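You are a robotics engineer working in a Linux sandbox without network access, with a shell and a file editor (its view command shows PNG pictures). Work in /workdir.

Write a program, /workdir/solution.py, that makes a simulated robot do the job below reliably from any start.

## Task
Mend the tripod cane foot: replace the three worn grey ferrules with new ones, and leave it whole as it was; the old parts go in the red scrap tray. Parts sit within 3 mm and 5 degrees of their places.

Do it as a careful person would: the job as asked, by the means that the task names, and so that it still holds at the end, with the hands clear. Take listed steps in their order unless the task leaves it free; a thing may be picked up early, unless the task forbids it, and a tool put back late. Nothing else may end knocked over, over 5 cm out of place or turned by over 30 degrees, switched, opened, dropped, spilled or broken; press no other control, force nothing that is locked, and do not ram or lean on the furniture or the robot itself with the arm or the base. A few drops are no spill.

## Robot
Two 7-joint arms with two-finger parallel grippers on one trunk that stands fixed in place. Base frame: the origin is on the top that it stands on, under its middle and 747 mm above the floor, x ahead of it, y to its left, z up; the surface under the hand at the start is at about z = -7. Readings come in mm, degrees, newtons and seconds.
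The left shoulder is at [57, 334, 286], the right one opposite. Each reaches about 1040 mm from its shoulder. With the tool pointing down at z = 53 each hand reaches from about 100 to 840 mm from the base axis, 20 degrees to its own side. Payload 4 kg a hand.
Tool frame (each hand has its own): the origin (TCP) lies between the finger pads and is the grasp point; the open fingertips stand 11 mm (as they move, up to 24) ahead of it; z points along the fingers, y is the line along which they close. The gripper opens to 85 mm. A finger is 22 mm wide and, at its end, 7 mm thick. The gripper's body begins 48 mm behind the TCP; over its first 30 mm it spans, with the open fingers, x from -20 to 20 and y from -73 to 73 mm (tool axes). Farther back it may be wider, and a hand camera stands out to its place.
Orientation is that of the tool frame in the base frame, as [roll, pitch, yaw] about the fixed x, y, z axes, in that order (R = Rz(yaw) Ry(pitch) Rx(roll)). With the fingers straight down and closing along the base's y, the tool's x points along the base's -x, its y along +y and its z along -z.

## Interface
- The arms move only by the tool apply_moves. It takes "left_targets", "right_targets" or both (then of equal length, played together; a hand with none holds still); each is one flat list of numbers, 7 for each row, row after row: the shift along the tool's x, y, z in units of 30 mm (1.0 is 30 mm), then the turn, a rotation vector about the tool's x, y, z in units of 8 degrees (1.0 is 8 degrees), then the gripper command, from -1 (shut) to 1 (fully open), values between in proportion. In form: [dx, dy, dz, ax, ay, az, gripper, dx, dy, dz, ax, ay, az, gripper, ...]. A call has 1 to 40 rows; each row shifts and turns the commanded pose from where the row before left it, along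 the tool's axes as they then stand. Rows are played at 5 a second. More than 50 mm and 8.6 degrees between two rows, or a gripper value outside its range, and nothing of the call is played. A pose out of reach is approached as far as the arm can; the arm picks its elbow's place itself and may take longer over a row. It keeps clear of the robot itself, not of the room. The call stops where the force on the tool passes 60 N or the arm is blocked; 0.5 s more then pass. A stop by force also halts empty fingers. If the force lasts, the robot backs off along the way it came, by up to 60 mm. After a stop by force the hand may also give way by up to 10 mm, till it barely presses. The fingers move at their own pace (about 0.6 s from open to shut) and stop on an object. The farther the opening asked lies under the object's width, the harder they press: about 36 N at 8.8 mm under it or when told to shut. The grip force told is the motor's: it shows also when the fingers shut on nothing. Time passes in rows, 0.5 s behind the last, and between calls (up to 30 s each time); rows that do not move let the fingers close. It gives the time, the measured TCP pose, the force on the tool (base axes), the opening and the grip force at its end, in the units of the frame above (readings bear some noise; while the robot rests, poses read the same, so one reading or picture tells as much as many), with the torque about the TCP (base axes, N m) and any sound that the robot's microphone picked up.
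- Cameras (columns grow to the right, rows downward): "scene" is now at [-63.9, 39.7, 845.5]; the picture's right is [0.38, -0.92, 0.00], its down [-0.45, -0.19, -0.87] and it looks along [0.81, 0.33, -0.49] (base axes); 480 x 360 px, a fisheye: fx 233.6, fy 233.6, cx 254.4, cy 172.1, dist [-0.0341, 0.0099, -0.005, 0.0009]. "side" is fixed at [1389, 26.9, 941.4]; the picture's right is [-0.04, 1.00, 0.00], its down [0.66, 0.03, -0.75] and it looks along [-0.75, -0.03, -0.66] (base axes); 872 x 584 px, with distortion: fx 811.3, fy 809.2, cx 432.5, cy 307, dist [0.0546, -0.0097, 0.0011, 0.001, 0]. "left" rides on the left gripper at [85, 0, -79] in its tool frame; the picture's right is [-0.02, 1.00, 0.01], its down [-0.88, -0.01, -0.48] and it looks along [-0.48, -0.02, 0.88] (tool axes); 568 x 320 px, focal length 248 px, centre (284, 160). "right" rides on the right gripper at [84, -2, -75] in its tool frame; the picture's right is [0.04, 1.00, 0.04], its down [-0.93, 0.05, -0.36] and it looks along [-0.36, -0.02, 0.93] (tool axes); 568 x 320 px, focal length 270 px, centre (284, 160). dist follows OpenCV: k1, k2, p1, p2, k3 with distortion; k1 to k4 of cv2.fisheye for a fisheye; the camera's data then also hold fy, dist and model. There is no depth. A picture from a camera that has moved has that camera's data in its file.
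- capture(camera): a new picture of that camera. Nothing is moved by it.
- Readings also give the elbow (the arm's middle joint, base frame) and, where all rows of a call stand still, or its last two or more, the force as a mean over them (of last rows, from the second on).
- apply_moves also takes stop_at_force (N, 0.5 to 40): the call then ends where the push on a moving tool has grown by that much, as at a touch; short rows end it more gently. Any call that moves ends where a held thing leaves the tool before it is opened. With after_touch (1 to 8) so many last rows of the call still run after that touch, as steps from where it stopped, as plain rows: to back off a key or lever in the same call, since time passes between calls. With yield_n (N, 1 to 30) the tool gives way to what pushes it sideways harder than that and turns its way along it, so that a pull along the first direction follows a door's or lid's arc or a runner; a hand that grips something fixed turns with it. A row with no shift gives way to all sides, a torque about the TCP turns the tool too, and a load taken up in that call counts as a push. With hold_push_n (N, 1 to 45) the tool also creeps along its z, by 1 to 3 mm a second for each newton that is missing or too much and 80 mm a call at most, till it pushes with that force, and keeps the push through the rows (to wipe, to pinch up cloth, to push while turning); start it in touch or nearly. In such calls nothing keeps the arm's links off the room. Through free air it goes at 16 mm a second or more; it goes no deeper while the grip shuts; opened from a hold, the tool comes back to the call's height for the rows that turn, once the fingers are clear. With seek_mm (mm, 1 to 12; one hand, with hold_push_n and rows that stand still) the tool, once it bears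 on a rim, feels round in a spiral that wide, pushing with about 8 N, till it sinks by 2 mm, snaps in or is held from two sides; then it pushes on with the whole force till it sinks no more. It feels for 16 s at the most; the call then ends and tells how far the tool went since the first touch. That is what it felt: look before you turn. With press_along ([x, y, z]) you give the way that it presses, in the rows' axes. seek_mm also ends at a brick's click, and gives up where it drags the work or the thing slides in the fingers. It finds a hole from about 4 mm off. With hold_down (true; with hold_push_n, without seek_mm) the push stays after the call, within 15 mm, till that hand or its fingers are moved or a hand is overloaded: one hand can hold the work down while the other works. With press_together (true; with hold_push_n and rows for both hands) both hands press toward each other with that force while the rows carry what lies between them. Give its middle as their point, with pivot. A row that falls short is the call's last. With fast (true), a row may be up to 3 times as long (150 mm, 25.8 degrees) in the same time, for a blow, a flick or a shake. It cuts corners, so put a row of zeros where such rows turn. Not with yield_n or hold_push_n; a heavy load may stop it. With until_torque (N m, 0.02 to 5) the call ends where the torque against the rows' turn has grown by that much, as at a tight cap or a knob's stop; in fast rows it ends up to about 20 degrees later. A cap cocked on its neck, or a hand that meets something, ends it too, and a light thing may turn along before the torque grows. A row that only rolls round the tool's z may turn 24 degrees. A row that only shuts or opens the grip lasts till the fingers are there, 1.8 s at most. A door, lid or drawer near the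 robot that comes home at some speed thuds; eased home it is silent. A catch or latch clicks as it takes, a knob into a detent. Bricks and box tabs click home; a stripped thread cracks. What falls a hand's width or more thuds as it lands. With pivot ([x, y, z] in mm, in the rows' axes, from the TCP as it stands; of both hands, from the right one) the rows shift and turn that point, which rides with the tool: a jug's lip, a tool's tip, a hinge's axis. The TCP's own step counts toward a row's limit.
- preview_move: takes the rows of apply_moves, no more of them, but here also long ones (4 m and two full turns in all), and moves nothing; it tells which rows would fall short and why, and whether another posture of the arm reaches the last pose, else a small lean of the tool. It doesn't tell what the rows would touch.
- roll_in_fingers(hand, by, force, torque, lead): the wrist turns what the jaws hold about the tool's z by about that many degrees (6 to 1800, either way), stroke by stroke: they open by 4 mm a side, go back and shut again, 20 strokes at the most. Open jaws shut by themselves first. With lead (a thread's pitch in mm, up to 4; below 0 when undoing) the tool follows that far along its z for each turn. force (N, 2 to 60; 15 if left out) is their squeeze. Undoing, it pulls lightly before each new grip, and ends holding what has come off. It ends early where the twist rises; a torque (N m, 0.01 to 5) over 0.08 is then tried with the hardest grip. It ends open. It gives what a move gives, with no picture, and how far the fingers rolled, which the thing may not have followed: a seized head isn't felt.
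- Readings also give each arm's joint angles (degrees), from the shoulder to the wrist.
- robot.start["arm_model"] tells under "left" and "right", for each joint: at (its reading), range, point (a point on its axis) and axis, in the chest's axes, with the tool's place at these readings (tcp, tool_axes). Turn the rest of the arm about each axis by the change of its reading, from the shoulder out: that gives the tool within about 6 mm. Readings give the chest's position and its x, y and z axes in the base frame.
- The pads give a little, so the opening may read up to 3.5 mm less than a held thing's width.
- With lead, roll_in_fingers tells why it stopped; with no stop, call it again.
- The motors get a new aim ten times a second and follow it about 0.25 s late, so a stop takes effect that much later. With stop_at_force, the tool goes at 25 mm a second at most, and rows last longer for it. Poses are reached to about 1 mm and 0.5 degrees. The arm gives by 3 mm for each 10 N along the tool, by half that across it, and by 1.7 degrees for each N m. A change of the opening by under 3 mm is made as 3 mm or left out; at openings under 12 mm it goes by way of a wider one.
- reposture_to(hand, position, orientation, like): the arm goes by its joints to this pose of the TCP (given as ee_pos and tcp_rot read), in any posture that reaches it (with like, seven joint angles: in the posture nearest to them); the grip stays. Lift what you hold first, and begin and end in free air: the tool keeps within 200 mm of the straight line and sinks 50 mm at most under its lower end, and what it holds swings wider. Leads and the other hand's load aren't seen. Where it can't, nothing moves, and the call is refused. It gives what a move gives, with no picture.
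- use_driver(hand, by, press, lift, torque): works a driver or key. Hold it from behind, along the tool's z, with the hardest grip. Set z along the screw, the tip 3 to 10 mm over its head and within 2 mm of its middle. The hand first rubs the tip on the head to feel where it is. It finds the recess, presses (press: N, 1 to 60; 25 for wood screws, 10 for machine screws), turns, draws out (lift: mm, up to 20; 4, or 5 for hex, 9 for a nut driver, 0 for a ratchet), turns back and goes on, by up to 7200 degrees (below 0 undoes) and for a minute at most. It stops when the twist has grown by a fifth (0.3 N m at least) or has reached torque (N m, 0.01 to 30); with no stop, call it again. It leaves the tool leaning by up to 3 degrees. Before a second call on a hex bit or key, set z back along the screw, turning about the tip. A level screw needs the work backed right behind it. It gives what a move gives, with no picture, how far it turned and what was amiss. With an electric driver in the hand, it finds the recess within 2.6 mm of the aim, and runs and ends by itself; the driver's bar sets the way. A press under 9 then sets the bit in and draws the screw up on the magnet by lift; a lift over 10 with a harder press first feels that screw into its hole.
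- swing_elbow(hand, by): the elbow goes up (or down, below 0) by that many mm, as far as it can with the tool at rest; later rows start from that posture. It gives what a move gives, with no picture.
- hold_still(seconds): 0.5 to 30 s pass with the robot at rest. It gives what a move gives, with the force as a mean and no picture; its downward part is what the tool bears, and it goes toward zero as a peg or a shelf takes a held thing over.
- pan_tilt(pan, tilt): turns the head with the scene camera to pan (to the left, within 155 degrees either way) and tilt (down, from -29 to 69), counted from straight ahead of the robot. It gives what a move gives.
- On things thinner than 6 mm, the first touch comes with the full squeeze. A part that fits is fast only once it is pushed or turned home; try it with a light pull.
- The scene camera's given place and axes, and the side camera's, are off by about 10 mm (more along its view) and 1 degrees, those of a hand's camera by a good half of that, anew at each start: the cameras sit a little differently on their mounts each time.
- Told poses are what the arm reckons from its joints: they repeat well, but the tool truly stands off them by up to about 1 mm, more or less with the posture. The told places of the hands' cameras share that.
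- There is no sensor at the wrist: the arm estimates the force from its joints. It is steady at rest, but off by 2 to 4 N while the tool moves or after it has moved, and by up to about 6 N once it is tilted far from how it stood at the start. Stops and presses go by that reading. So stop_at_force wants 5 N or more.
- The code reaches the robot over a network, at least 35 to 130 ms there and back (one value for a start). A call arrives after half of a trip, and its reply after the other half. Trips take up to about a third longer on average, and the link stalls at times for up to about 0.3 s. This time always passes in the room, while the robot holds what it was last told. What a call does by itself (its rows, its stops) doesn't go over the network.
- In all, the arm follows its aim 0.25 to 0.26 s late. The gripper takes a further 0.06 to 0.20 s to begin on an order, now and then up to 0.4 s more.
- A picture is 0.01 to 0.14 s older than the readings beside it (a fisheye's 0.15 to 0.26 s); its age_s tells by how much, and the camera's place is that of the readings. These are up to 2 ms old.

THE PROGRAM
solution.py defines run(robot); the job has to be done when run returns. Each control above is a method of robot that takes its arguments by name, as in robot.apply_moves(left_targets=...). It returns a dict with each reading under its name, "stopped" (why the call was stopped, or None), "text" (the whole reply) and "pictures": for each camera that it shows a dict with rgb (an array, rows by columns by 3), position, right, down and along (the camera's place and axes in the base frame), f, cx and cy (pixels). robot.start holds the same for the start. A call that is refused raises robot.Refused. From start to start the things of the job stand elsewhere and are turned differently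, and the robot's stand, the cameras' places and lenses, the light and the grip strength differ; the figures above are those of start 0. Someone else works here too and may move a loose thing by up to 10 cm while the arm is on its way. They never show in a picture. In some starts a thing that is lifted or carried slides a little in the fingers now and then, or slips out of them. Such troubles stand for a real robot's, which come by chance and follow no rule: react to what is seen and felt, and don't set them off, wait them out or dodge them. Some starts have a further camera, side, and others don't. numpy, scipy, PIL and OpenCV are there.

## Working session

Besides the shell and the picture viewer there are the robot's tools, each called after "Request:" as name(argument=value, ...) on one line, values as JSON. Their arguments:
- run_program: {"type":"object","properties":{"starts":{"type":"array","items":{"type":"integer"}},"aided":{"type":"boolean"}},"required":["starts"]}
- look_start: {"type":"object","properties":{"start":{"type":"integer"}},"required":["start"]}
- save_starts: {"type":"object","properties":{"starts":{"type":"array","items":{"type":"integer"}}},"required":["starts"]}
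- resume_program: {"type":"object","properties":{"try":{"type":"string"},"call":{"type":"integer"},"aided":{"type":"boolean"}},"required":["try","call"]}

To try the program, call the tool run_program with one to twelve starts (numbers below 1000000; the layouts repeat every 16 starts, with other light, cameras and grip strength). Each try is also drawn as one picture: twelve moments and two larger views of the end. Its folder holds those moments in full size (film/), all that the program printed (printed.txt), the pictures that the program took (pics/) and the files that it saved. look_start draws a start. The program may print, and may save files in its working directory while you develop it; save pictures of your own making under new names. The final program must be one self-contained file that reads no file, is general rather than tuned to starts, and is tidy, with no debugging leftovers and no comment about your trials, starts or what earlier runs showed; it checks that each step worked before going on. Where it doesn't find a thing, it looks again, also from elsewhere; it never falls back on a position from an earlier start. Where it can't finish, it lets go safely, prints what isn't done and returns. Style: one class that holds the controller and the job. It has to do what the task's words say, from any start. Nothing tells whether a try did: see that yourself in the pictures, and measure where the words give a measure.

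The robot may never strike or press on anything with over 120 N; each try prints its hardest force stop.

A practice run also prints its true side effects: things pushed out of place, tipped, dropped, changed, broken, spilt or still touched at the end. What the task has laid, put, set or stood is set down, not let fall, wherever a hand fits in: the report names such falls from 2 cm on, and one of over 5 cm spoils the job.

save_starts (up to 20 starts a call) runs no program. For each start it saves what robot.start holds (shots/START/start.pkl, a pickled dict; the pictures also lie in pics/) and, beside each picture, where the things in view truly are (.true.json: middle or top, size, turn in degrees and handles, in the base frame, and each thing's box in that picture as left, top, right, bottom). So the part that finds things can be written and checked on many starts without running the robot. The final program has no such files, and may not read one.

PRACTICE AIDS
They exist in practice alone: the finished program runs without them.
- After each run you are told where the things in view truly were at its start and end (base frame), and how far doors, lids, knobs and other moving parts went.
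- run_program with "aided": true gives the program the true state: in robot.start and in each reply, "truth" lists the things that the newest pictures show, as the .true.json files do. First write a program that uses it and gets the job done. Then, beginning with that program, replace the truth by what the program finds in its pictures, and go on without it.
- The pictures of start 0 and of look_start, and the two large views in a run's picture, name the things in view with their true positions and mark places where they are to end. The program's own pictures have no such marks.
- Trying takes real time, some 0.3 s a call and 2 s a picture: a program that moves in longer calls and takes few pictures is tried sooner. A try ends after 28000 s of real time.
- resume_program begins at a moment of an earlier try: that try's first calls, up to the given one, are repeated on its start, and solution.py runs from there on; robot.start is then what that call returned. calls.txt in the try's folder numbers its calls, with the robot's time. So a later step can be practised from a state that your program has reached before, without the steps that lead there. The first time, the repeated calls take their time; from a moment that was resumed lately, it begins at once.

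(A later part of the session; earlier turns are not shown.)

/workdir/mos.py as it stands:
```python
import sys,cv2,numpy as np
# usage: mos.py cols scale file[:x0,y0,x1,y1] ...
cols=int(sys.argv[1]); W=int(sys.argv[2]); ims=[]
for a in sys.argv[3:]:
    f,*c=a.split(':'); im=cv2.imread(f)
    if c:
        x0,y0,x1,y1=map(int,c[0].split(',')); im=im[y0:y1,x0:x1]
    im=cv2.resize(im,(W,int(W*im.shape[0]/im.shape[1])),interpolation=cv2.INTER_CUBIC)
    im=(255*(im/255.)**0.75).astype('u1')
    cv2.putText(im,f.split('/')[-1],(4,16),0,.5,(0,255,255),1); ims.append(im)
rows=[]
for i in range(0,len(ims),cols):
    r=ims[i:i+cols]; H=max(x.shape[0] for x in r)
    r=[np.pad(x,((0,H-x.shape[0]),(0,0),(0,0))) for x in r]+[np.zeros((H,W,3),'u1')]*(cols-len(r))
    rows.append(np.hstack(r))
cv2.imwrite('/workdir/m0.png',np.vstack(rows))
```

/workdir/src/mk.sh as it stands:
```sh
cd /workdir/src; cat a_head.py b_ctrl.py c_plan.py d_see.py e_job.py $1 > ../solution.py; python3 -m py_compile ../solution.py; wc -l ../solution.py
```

View /workdir/runs/031_start9603/film.png

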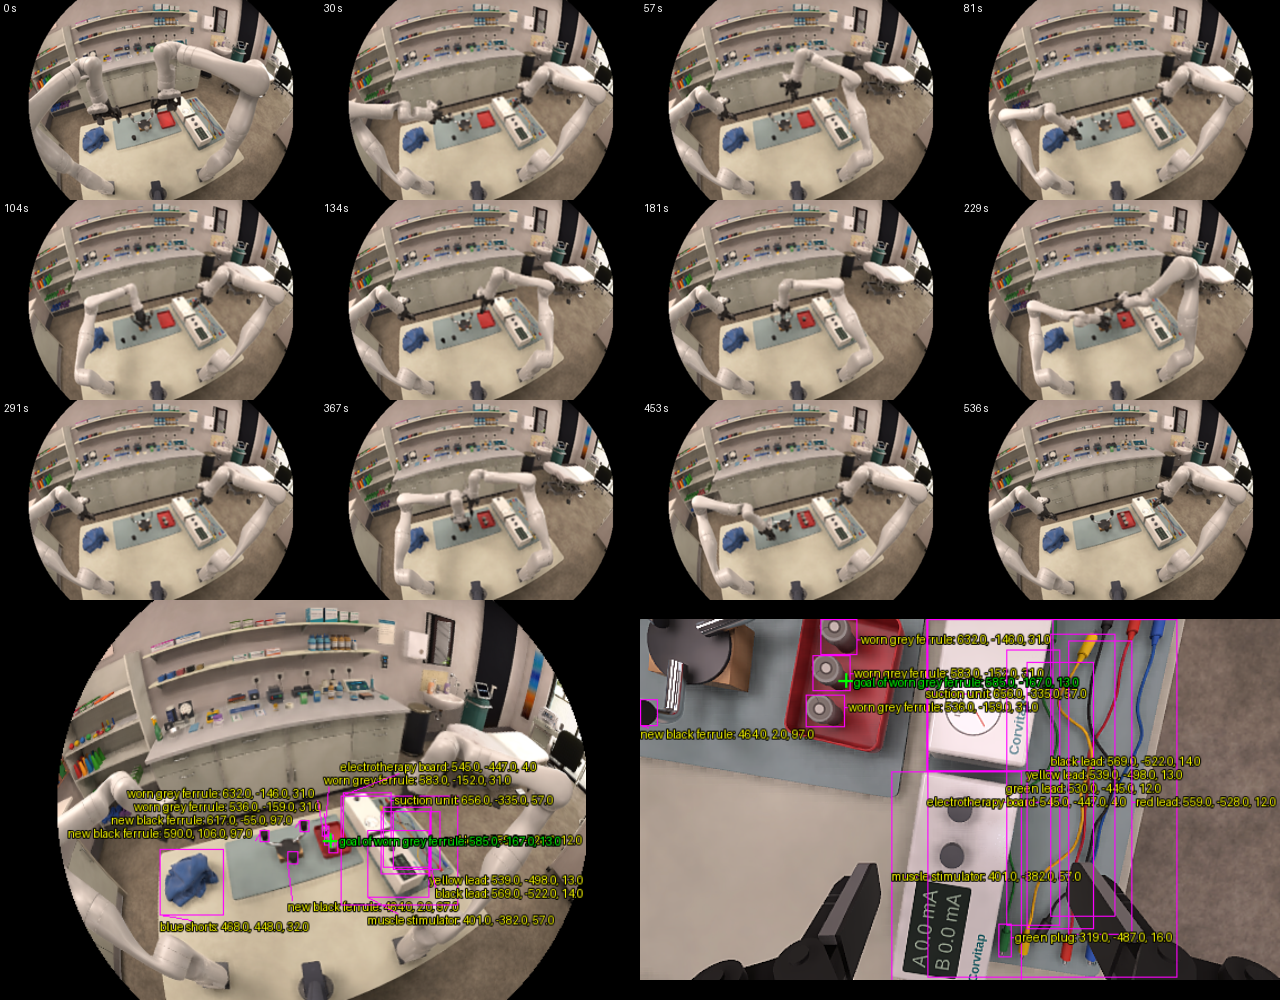

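```bash
cd /workdir/runs/031_start9603; cat calls.txt | awk '{printf "%s:%s:%s ", $1,$2,substr($4,1,3)} END{print ""}'; ls pics | grep png | tr '\n' ' '; cat ../../src/z_dev.py; cat ../../lg.sh
```

```text
1:0.1:cap 2:0.2:cap 3:9.7:rep 4:18.7:rep 5:21.7:app 6:21.8:cap 7:23.8:app 8:25.2:app 9:25.3:cap 10:28.1:app 11:28.2:cap 12:30.3:app 13:30.4:cap 14:32.4:app 15:34.1:swi 16:36.3:app 17:36.4:cap 18:39.6:app 19:41.2:swi 20:44.6:app 21:46.4:swi 22:46.5:cap 23:49.3:app 24:50.7:swi 25:50.8:cap 26:52.9:app 27:53.0:cap 28:55.3:app 29:57.1:app 30:57.2:cap 31:61.6:app 32:63.4:app 33:67.3:app 34:67.4:cap 35:68.6:app 36:68.7:cap 37:69.5:app 38:73.7:app 39:74.5:app 40:75.8:app 41:77.4:app 42:77.5:cap 43:81.1:app 44:82.1:app 45:86.4:app 46:87.8:app 47:89.0:app 48:92.4:app 49:92.5:cap 50:95.6:app 51:98.0:app 52:98.8:app 53:102.1:app 54:102.9:app 55:104.3:app 56:107.9:app 57:108.0:cap 58:108.8:app 59:108.9:cap 60:109.7:app 61:113.1:app 62:113.9:app 63:115.5:swi 64:116.8:app 65:118.0:app 66:119.2:app 67:120.4:app 68:121.6:app 69:122.8:app 70:124.4:app 71:125.4:app 72:126.6:app 73:127.8:app 74:130.6:app 75:132.2:app 76:134.4:app 77:135.9:swi 78:137.9:app 79:138.0:cap 80:139.0:app 81:143.3:app 82:144.5:app 83:145.7:app 84:148.8:app 85:148.9:cap 86:151.6:app 87:151.7:cap 88:153.1:app 89:153.2:cap 90:154.0:app 91:157.3:app 92:158.2:app 93:159.5:app 94:161.1:app 95:161.2:cap 96:164.0:app 97:164.1:cap 98:165.8:app 99:165.9:cap 100:166.7:app 101:168.1:app 102:169.5:app 103:171.3:app 104:172.4:app 105:173.7:app 106:176.3:app 107:176.4:cap 108:180.2:app 109:180.9:app 110:183.3:app 111:184.5:app 112:187.9:app 113:188.0:cap 114:188.8:app 115:188.9:cap 116:190.3:app 117:191.3:app 118:193.3:app 119:194.5:app 120:195.7:app 121:196.9:app 122:198.1:app 123:199.3:app 124:200.3:app 125:201.5:app 126:204.7:app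 127:205.7:app 128:206.9:app 129:210.1:app 130:212.1:app 131:215.0:app 132:215.1:cap 133:218.9:app 134:219.7:app 135:223.1:app 136:223.9:app 137:225.3:app 138:229.4:app 139:233.6:swi 140:233.7:cap 141:234.7:app 142:234.8:cap 143:235.6:app 144:239.0:app 145:239.8:app 146:241.2:app 147:242.3:app 148:243.6:app 149:244.7:app 150:245.9:app 151:247.1:app 152:248.3:app 153:249.7:app 154:250.7:app 155:251.9:app 156:253.1:app 157:256.9:app 158:259.5:app 159:259.6:cap 160:260.6:app 161:262.8:app 162:264.1:app 163:266.6:app 164:266.6:cap 165:268.7:app 166:270.4:app 167:270.5:cap 168:271.5:app 169:275.9:app 170:277.3:app 171:278.5:app 172:280.4:app 173:291.2:rep 174:294.8:app 175:294.9:cap 176:297.0:app 177:297.1:cap 178:299.7:app 179:303.3:app 180:303.4:cap 181:305.5:app 182:305.6:cap 183:310.6:app 184:313.6:app 185:313.6:cap 186:316.7:app 187:316.8:cap 188:318.0:app 189:318.1:cap 190:318.9:app 191:322.3:app 192:323.1:app 193:324.5:app 194:326.1:app 195:326.2:cap 196:328.2:app 197:328.3:cap 198:329.9:app 199:330.0:cap 200:330.9:app 201:332.2:app 202:333.6:app 203:335.2:app 204:336.4:app 205:337.6:app 206:340.1:app 207:340.2:cap 208:343.2:app 209:345.4:app 210:348.3:app 211:349.1:app 212:351.5:app 213:352.7:app 214:356.3:app 215:356.4:cap 216:357.2:app 217:357.2:cap 218:358.9:app 219:359.6:app 220:361.9:app 221:363.1:app 222:364.3:app 223:365.5:app 224:366.7:app 225:367.9:app 226:369.1:app 227:370.3:app 228:371.2:app 229:372.4:app 230:375.6:app 231:376.6:app 232:377.8:app 233:381.0:app 234:383.2:app 235:385.2:app 236:386.8:app 237:389.8:app 238:389.9:cap 239:393.1:app 240:393.9:app 241:397.3:app 242:398.1:app 243:399.5:app 244:403.1:app 245:403.1:cap 246:404.0:app 247:404.1:cap 248:404.9:app 249:408.2:app 250:409.1:app 251:410.4:app 252:411.8:app 253:413.0:app 254:414.2:app 255:415.4:app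 256:417.0:app 257:418.0:app 258:419.2:app 259:420.4:app 260:423.6:app 261:425.2:app 262:428.2:app 263:429.8:swi 264:429.9:cap 265:430.9:app 266:435.4:app 267:436.6:app 268:437.8:app 269:440.9:app 270:441.0:cap 271:443.7:app 272:445.6:swi 273:445.6:cap 274:447.0:app 275:447.1:cap 276:447.9:app 277:451.3:app 278:452.1:app 279:453.5:app 280:455.1:app 281:455.1:cap 282:457.6:app 283:457.7:cap 284:459.3:app 285:459.4:cap 286:460.2:app 287:461.6:app 288:463.0:app 289:464.8:app 290:466.0:app 291:467.2:app 292:470.2:app 293:473.4:app 294:473.5:cap 295:476.2:app 296:479.1:app 297:479.9:app 298:482.3:app 299:483.5:app 300:486.2:app 301:487.8:app 302:487.9:cap 303:489.5:app 304:489.6:cap 305:491.1:app 306:491.9:app 307:494.2:app 308:495.4:app 309:496.6:app 310:497.8:app 311:499.0:app 312:500.2:app 313:501.2:app 314:502.4:app 315:504.4:app 316:505.8:swi 317:507.4:app 318:508.3:app 319:509.5:app 320:512.7:app 321:514.7:app 322:516.3:app 323:520.1:app 324:520.2:cap 325:522.3:app 326:522.4:cap 327:525.0:app 328:529.0:app 329:529.1:cap 330:531.2:app 331:531.3:cap 332:535.6:app 
000_left.png 000_right.png 000_scene.png 000_side.png 001_left.png 002_right.png 008_left.png 012_left.png 014_left.png 017_left.png 022_left.png 028_right.png 032_right.png 034_right.png 038_right.png 043_left.png 046_left.png 053_left.png 063_left.png 073_right.png 075_right.png 099_right.png 106_right.png 109_right.png 111_right.png 118_right.png 120_right.png 122_right.png 131_right.png 138_left.png 140_left.png 160_left.png 169_right.png 171_right.png 190_right.png 195_right.png 198_right.png 208_left.png 210_left.png 213_right.png 215_right.png 219_left.png 221_left.png 223_left.png 229_left.png 232_left.png 234_left.png 242_left.png 251_right.png 253_right.png 276_right.png 283_left.png 285_left.png 304_left.png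 310_left.png 313_left.png 315_left.png 322_left.png 324_left.png 326_left.png 335_right.png 344_left.png 346_left.png 367_left.png 369_left.png 372_right.png 375_right.png 

# ---- development wrapper: logs calls and pictures
import pickle, sys, time, traceback
DROPS = {}
class Spy:
    def __init__(s, robot):
        s.r = robot; s.start = robot.start; s.Refused = robot.Refused; s.log = open("log.txt", "w"); s.n = 0; s.job = None; s.rng = np.random.default_rng(int(abs(robot.start['left_ee_pos'][0] * 1000 + robot.start['right_ee_pos'][1] * 10)))
    def where(s):
        f = sys._getframe(2); names = []
        while f:
            if f.f_code.co_name not in ("run", "play", "call", "<module>") and "self" in f.f_locals and f.f_locals["self"] is s.job and f.f_code.co_name[0] != "<": names.append(f.f_code.co_name)
            f = f.f_back
        return "/".join(names[::-1])
    def inject(s, name, kw, w):
        j = s.job
        for h in HANDS:
            rows = kw.get(h + "_targets")
            if name == "apply_moves" and rows and j.held[h] is not None and w.endswith("move") and DROPS.get(j.load, 0) > 0 and not j.rest and "clear_away" not in w and s.rng.random() < 0.3:
                DROPS[j.load] -= 1; k = 7 * s.rng.integers(1, len(rows) // 7 + 1); s.n += 1
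                s.r.apply_moves(**{h + "_targets": rows[:k] + [0, 0, 0, 0, 0, 0, 0.1] * 4})
                o = s.r.apply_moves(**{h + "_targets": [0, 0, 0, 0, 0, 0, rows[6]] * 4})
                o["stopped"] = "TEST DROP of a " + j.load; return o
    def __getattr__(s, name):
        def call(**kw):
            if s.job is None: s.n += 1; return getattr(s.r, name)(**kw)
            w = s.where(); s.n += 1
            try:
                o = s.inject(name, kw, w) or getattr(s.r, name)(**kw)
            except s.Refused as e:
                print(s.n, w, "REFUSED", e, file=s.log, flush=True); raise
            j = s.job
            if name == "capture":
                h = kw["camera"]; pic = dict(o["pictures"][h]); pic["rgb"] = cv2.imencode(".png", pic["rgb"])[1]
                pickle.dump(dict(n=s.n, where=w, hand=h, pic=pic, truth=o.get("truth"), now={k: v for k, v in j.now.items() if k not in ("pictures", "truth", "arm_model")},
                                 state={k: v for k, v in vars(j).items() if k not in ("robot", "now", "first_views")}), open(f"cap_{s.n:03d}.pkl", "wb"))
                tr = [(t["name"][0], *map(int, t["centre"]), t["tilt"]) for t in o.get("truth") or [] if "ferrule" in t["name"] and (t["centre"][2] > 40 or t["tilt"] > 3)]
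                print(s.n, w, h, tr or "", file=s.log, flush=True)
                return o
            hands = [h for h in HANDS if h + "_targets" in kw or kw.get("hand") == h]
            extra = [l for l in o["text"].split("\n") if not l.startswith(("left_", "right_", "clock", "chest", "head ", "stop")) and "joints allow" not in l]
            r = lambda v, d=0: " ".join(f"{x:.{d}f}" for x in v)
            print(s.n, f"t{o['clock']:.0f}", w, " | ".join(f"{h[0]} p {r(o[h+'_ee_pos'],1)} r {r(o[h+'_tcp_rot'])} F {r(o[h+'_contact_force'])} w {o[h+'_grip_width']} {o[h+'_gripper_force']:.0f}"
                  + (f" q {r(o[h+'_joint angles'])} de {o[h+'_elbow'][2]-j.posture(h, np.array(o[h+'_ee_pos']), Rotation.from_euler('xyz', o[h+'_tcp_rot'], degrees=True).as_matrix())[0][2]:.0f}" if "travel" in w or "park" in w or "elbow" in w else "") for h in hands), (o["stopped"] or "").split(";")[0].replace("the force on the tool changed by as much as was asked","touch"), extra or "", file=s.log, flush=True)
            return o
        return call
def run(robot):
    spy = Spy(robot); job = FerruleSwap(spy); spy.job = job; t = time.process_time()
    import builtins
    globals()["print"] = lambda *a, **k: builtins.print(*a, **k) if "file" in k else (builtins.print(spy.n, *a), builtins.print("####", *a, file=spy.log, flush=True))
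    job.run()
    print("end", job.wears, "cpu", round(time.process_time() - t))
# lg.sh run from to
awk -v a=$2 -v b=$3 '$1=="####"{if(n>=a&&n<=b)print;next}{n=$1+0} n>=a&&n<=b' runs/$1/log.txt | sed -E 's/(work|clear_away|take_stock)\///; s/mend\///; s/fetch_spare/fs/; s/ q .* de -?[0-9]+//; s/enter\///; s/travel\//t\//; s/settle_elbow/elb/; s/\[\(.*\)\]//; s/\.[0-9] / /g; s/stopped in row/row/' | cut -c1-${4:-170}
```

```bash
cd /workdir; python3 mos.py 2 700 runs/031_start9603/pics/{099,190,195,198}_right.png
```

```text
(no output)
```

View /workdir/m0.png

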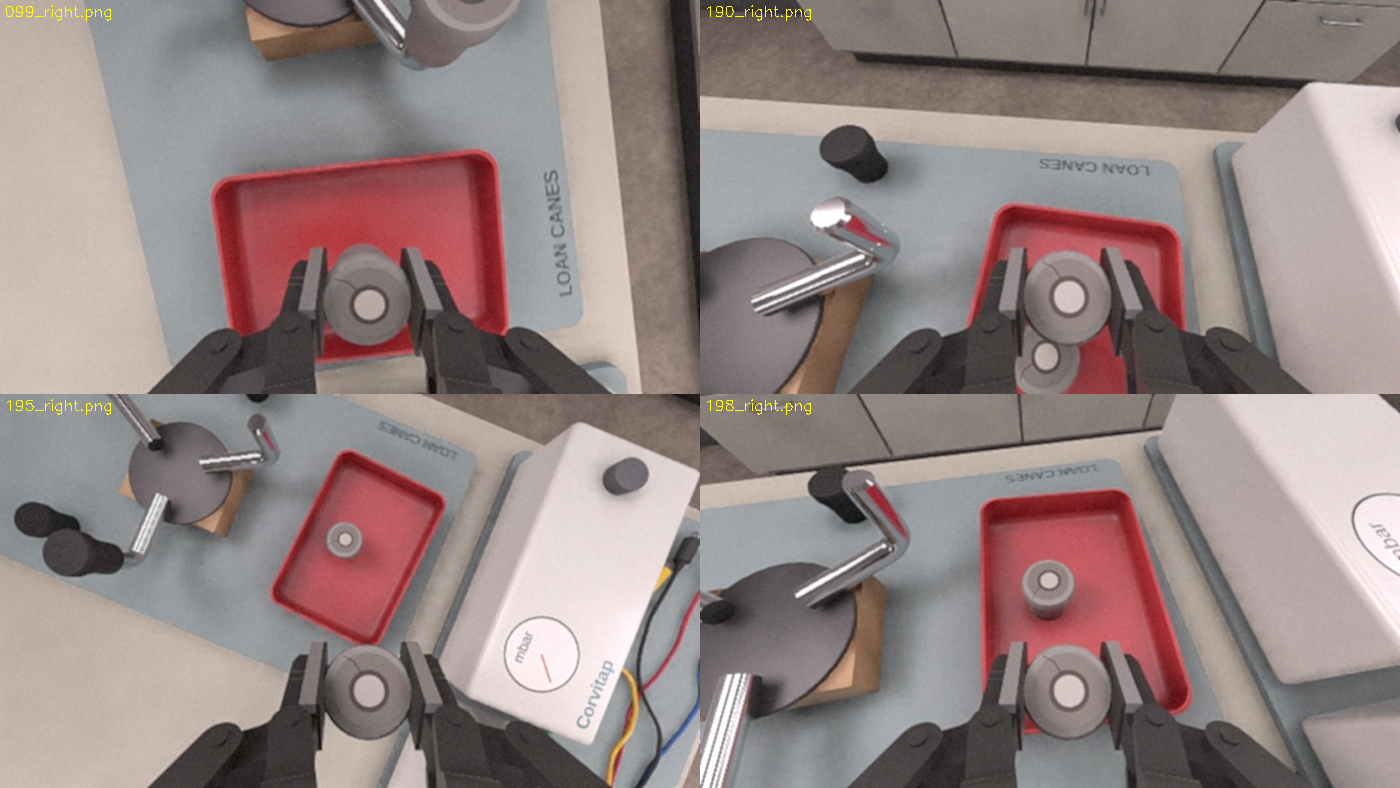

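```bash
cd /workdir; cat > solution.py <<'E'
def run(robot):
    s = robot.start
    print([l for l in s["text"].splitlines() if not l.startswith(("left_", "chest", "head"))])
    import numpy as np
    from scipy.spatial.transform import Rotation
    R = Rotation.from_euler("xyz", s["right_tcp_rot"], degrees=True).as_matrix()
    for dz in (0, -3, -3, -3, -3, -3, -3):
        o = robot.apply_moves(right_targets=[*(R.T @ [0, 0, dz / 30]), 0, 0, 0, -1] + [0] * 6 + [-1])
        print(o["right_ee_pos"], o["right_contact_force"], o["right_joint angles"])
E
```

```text
(no output)
```

Request:
resume_program(try="031_start9603", call=161)

```text
start 9603: the program ran to its end; ended at 270 s after 7 calls; force stops 0; side effects: qc old0 is still touched; picture: runs/032_start9603/film.png
truly, at the start (base frame, mm): new black ferrule middle [678.0, 20.0, 27.0], turned -23.0 degrees; new black ferrule middle [686.0, 138.0, 27.0], turned 102.0 degrees; new black ferrule middle [444.0, 110.0, 27.0], turned 158.0 degrees; worn grey ferrule middle [617.0, -55.0, 97.0], turned 100.0 degrees; worn grey ferrule middle [588.0, 107.0, 97.0], turned 100.0 degrees; worn grey ferrule middle [463.0, 0.0, 97.0], turned 100.0 degrees; scrap top [590.0, -166.0, 13.0], turned -83.0 degrees; tripod cane foot middle [533.0, 13.0, 58.0], turned 100.0 degrees; muscle stimulator middle [401.0, -382.0, 57.0], turned 10.0 degrees; red scrap tray middle [590.0, -166.0, 24.0], turned -83.0 degrees; cane repair board middle [556.0, 17.0, 19.0], turned 100.0 degrees
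truly, at the end (base frame, mm): new black ferrule middle [678.0, 20.0, 27.0], turned -23.0 degrees; new black ferrule middle [463.0, 1.0, 97.0], turned 103.0 degrees; new black ferrule middle [444.0, 110.0, 27.0], turned 158.0 degrees; worn grey ferrule middle [635.0, -145.0, 37.0], turned 70.0 degrees; worn grey ferrule middle [589.0, 107.0, 97.0], turned 100.0 degrees; worn grey ferrule middle [588.0, -151.0, 31.0], turned 160.0 degrees; scrap top [590.0, -166.0, 13.0], turned -83.0 degrees; red scrap tray middle [590.0, -166.0, 24.0], turned -83.0 degrees; tripod cane foot middle [533.0, 14.0, 58.0], turned 100.0 degrees; cane repair board middle [556.0, 17.0, 19.0], turned 100.0 degrees; suction unit middle [656.0, -335.0, 57.0], turned 10.0 degrees; blue shorts middle [468.0, 448.0, 32.0], its own corners (two of the hem, then the upper outer ends) [[520.0, 449.0, 0.0], [492.0, 565.0, 0.0], [383.0, 558.0, 4.0], [385.0, 407.0, 2.0]], the middle of its top edge [436.0, 522.0, 0.0], 19% lying open; electrotherapy board middle [545.0, -447.0, 4.0], turned 10.0 degrees; green lead middle [530.0, -445.0, 12.0]; yellow plug middle [736.0, -448.0, 16.0], turned 82.0 degrees; muscle stimulator middle [401.0, -382.0, 57.0], turned 10.0 degrees
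['clock: 262.8', 'right_ee_pos: [632.6, -146.2, 70.7]', 'right_tcp_rot: [-180.0, -50.0, 14.7]', 'right_contact_force: [0.9, 0.2, 0.7]', 'right_ft_torque: [0.19, 0.02, -0.16]', 'right_grip_width: 33.6', 'right_gripper_force: 51.0', 'right_joint angles: [66.3, 79.5, 79.2, 124.2, 40.4, -66.3, -90.3]', 'right_elbow: [236.0, 46.1, 356.2]', "right joints allow a turn about the tool's z of: [310.0, -320.0]", "stopped in row 8 (right hand): the force on the tool changed by as much as was asked; the commanded pose now lies on the row's line, as far along as the tool got"]
[632.7, -146.1, 70.9] [0.8, 0.3, 0.5] [66.3, 79.5, 79.2, 124.1, 40.4, -66.3, -90.3]
[632.8, -145.9, 68.0] [-0.4, 0.1, 1.5] [66.2, 79.8, 78.8, 124.1, 39.9, -66.3, -90.2]
[632.8, -146.4, 64.8] [-0.7, -0.3, 3.5] [66.2, 80.2, 78.5, 124.1, 39.4, -66.3, -90.0]
[632.7, -146.3, 61.5] [-0.2, -0.6, 4.5] [66.1, 80.5, 78.1, 124.0, 38.8, -66.3, -89.8]
[633.1, -145.9, 58.9] [-1.7, -0.9, 3.2] [66.0, 80.8, 77.7, 124.0, 38.3, -66.2, -89.7]
[632.6, -146.7, 55.9] [-3.2, -0.3, 2.0] [65.9, 81.2, 77.4, 124.0, 37.8, -66.4, -89.5]
[631.9, -146.1, 52.8] [-2.1, -1.1, 2.3] [66.0, 81.5, 77.0, 124.0, 37.3, -66.3, -89.3]
```

```bash
cd /workdir; sh src/mk.sh; cmp solution.py src/old/clean_030.py && echo same
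```

```text
1316 ../solution.py
same
```

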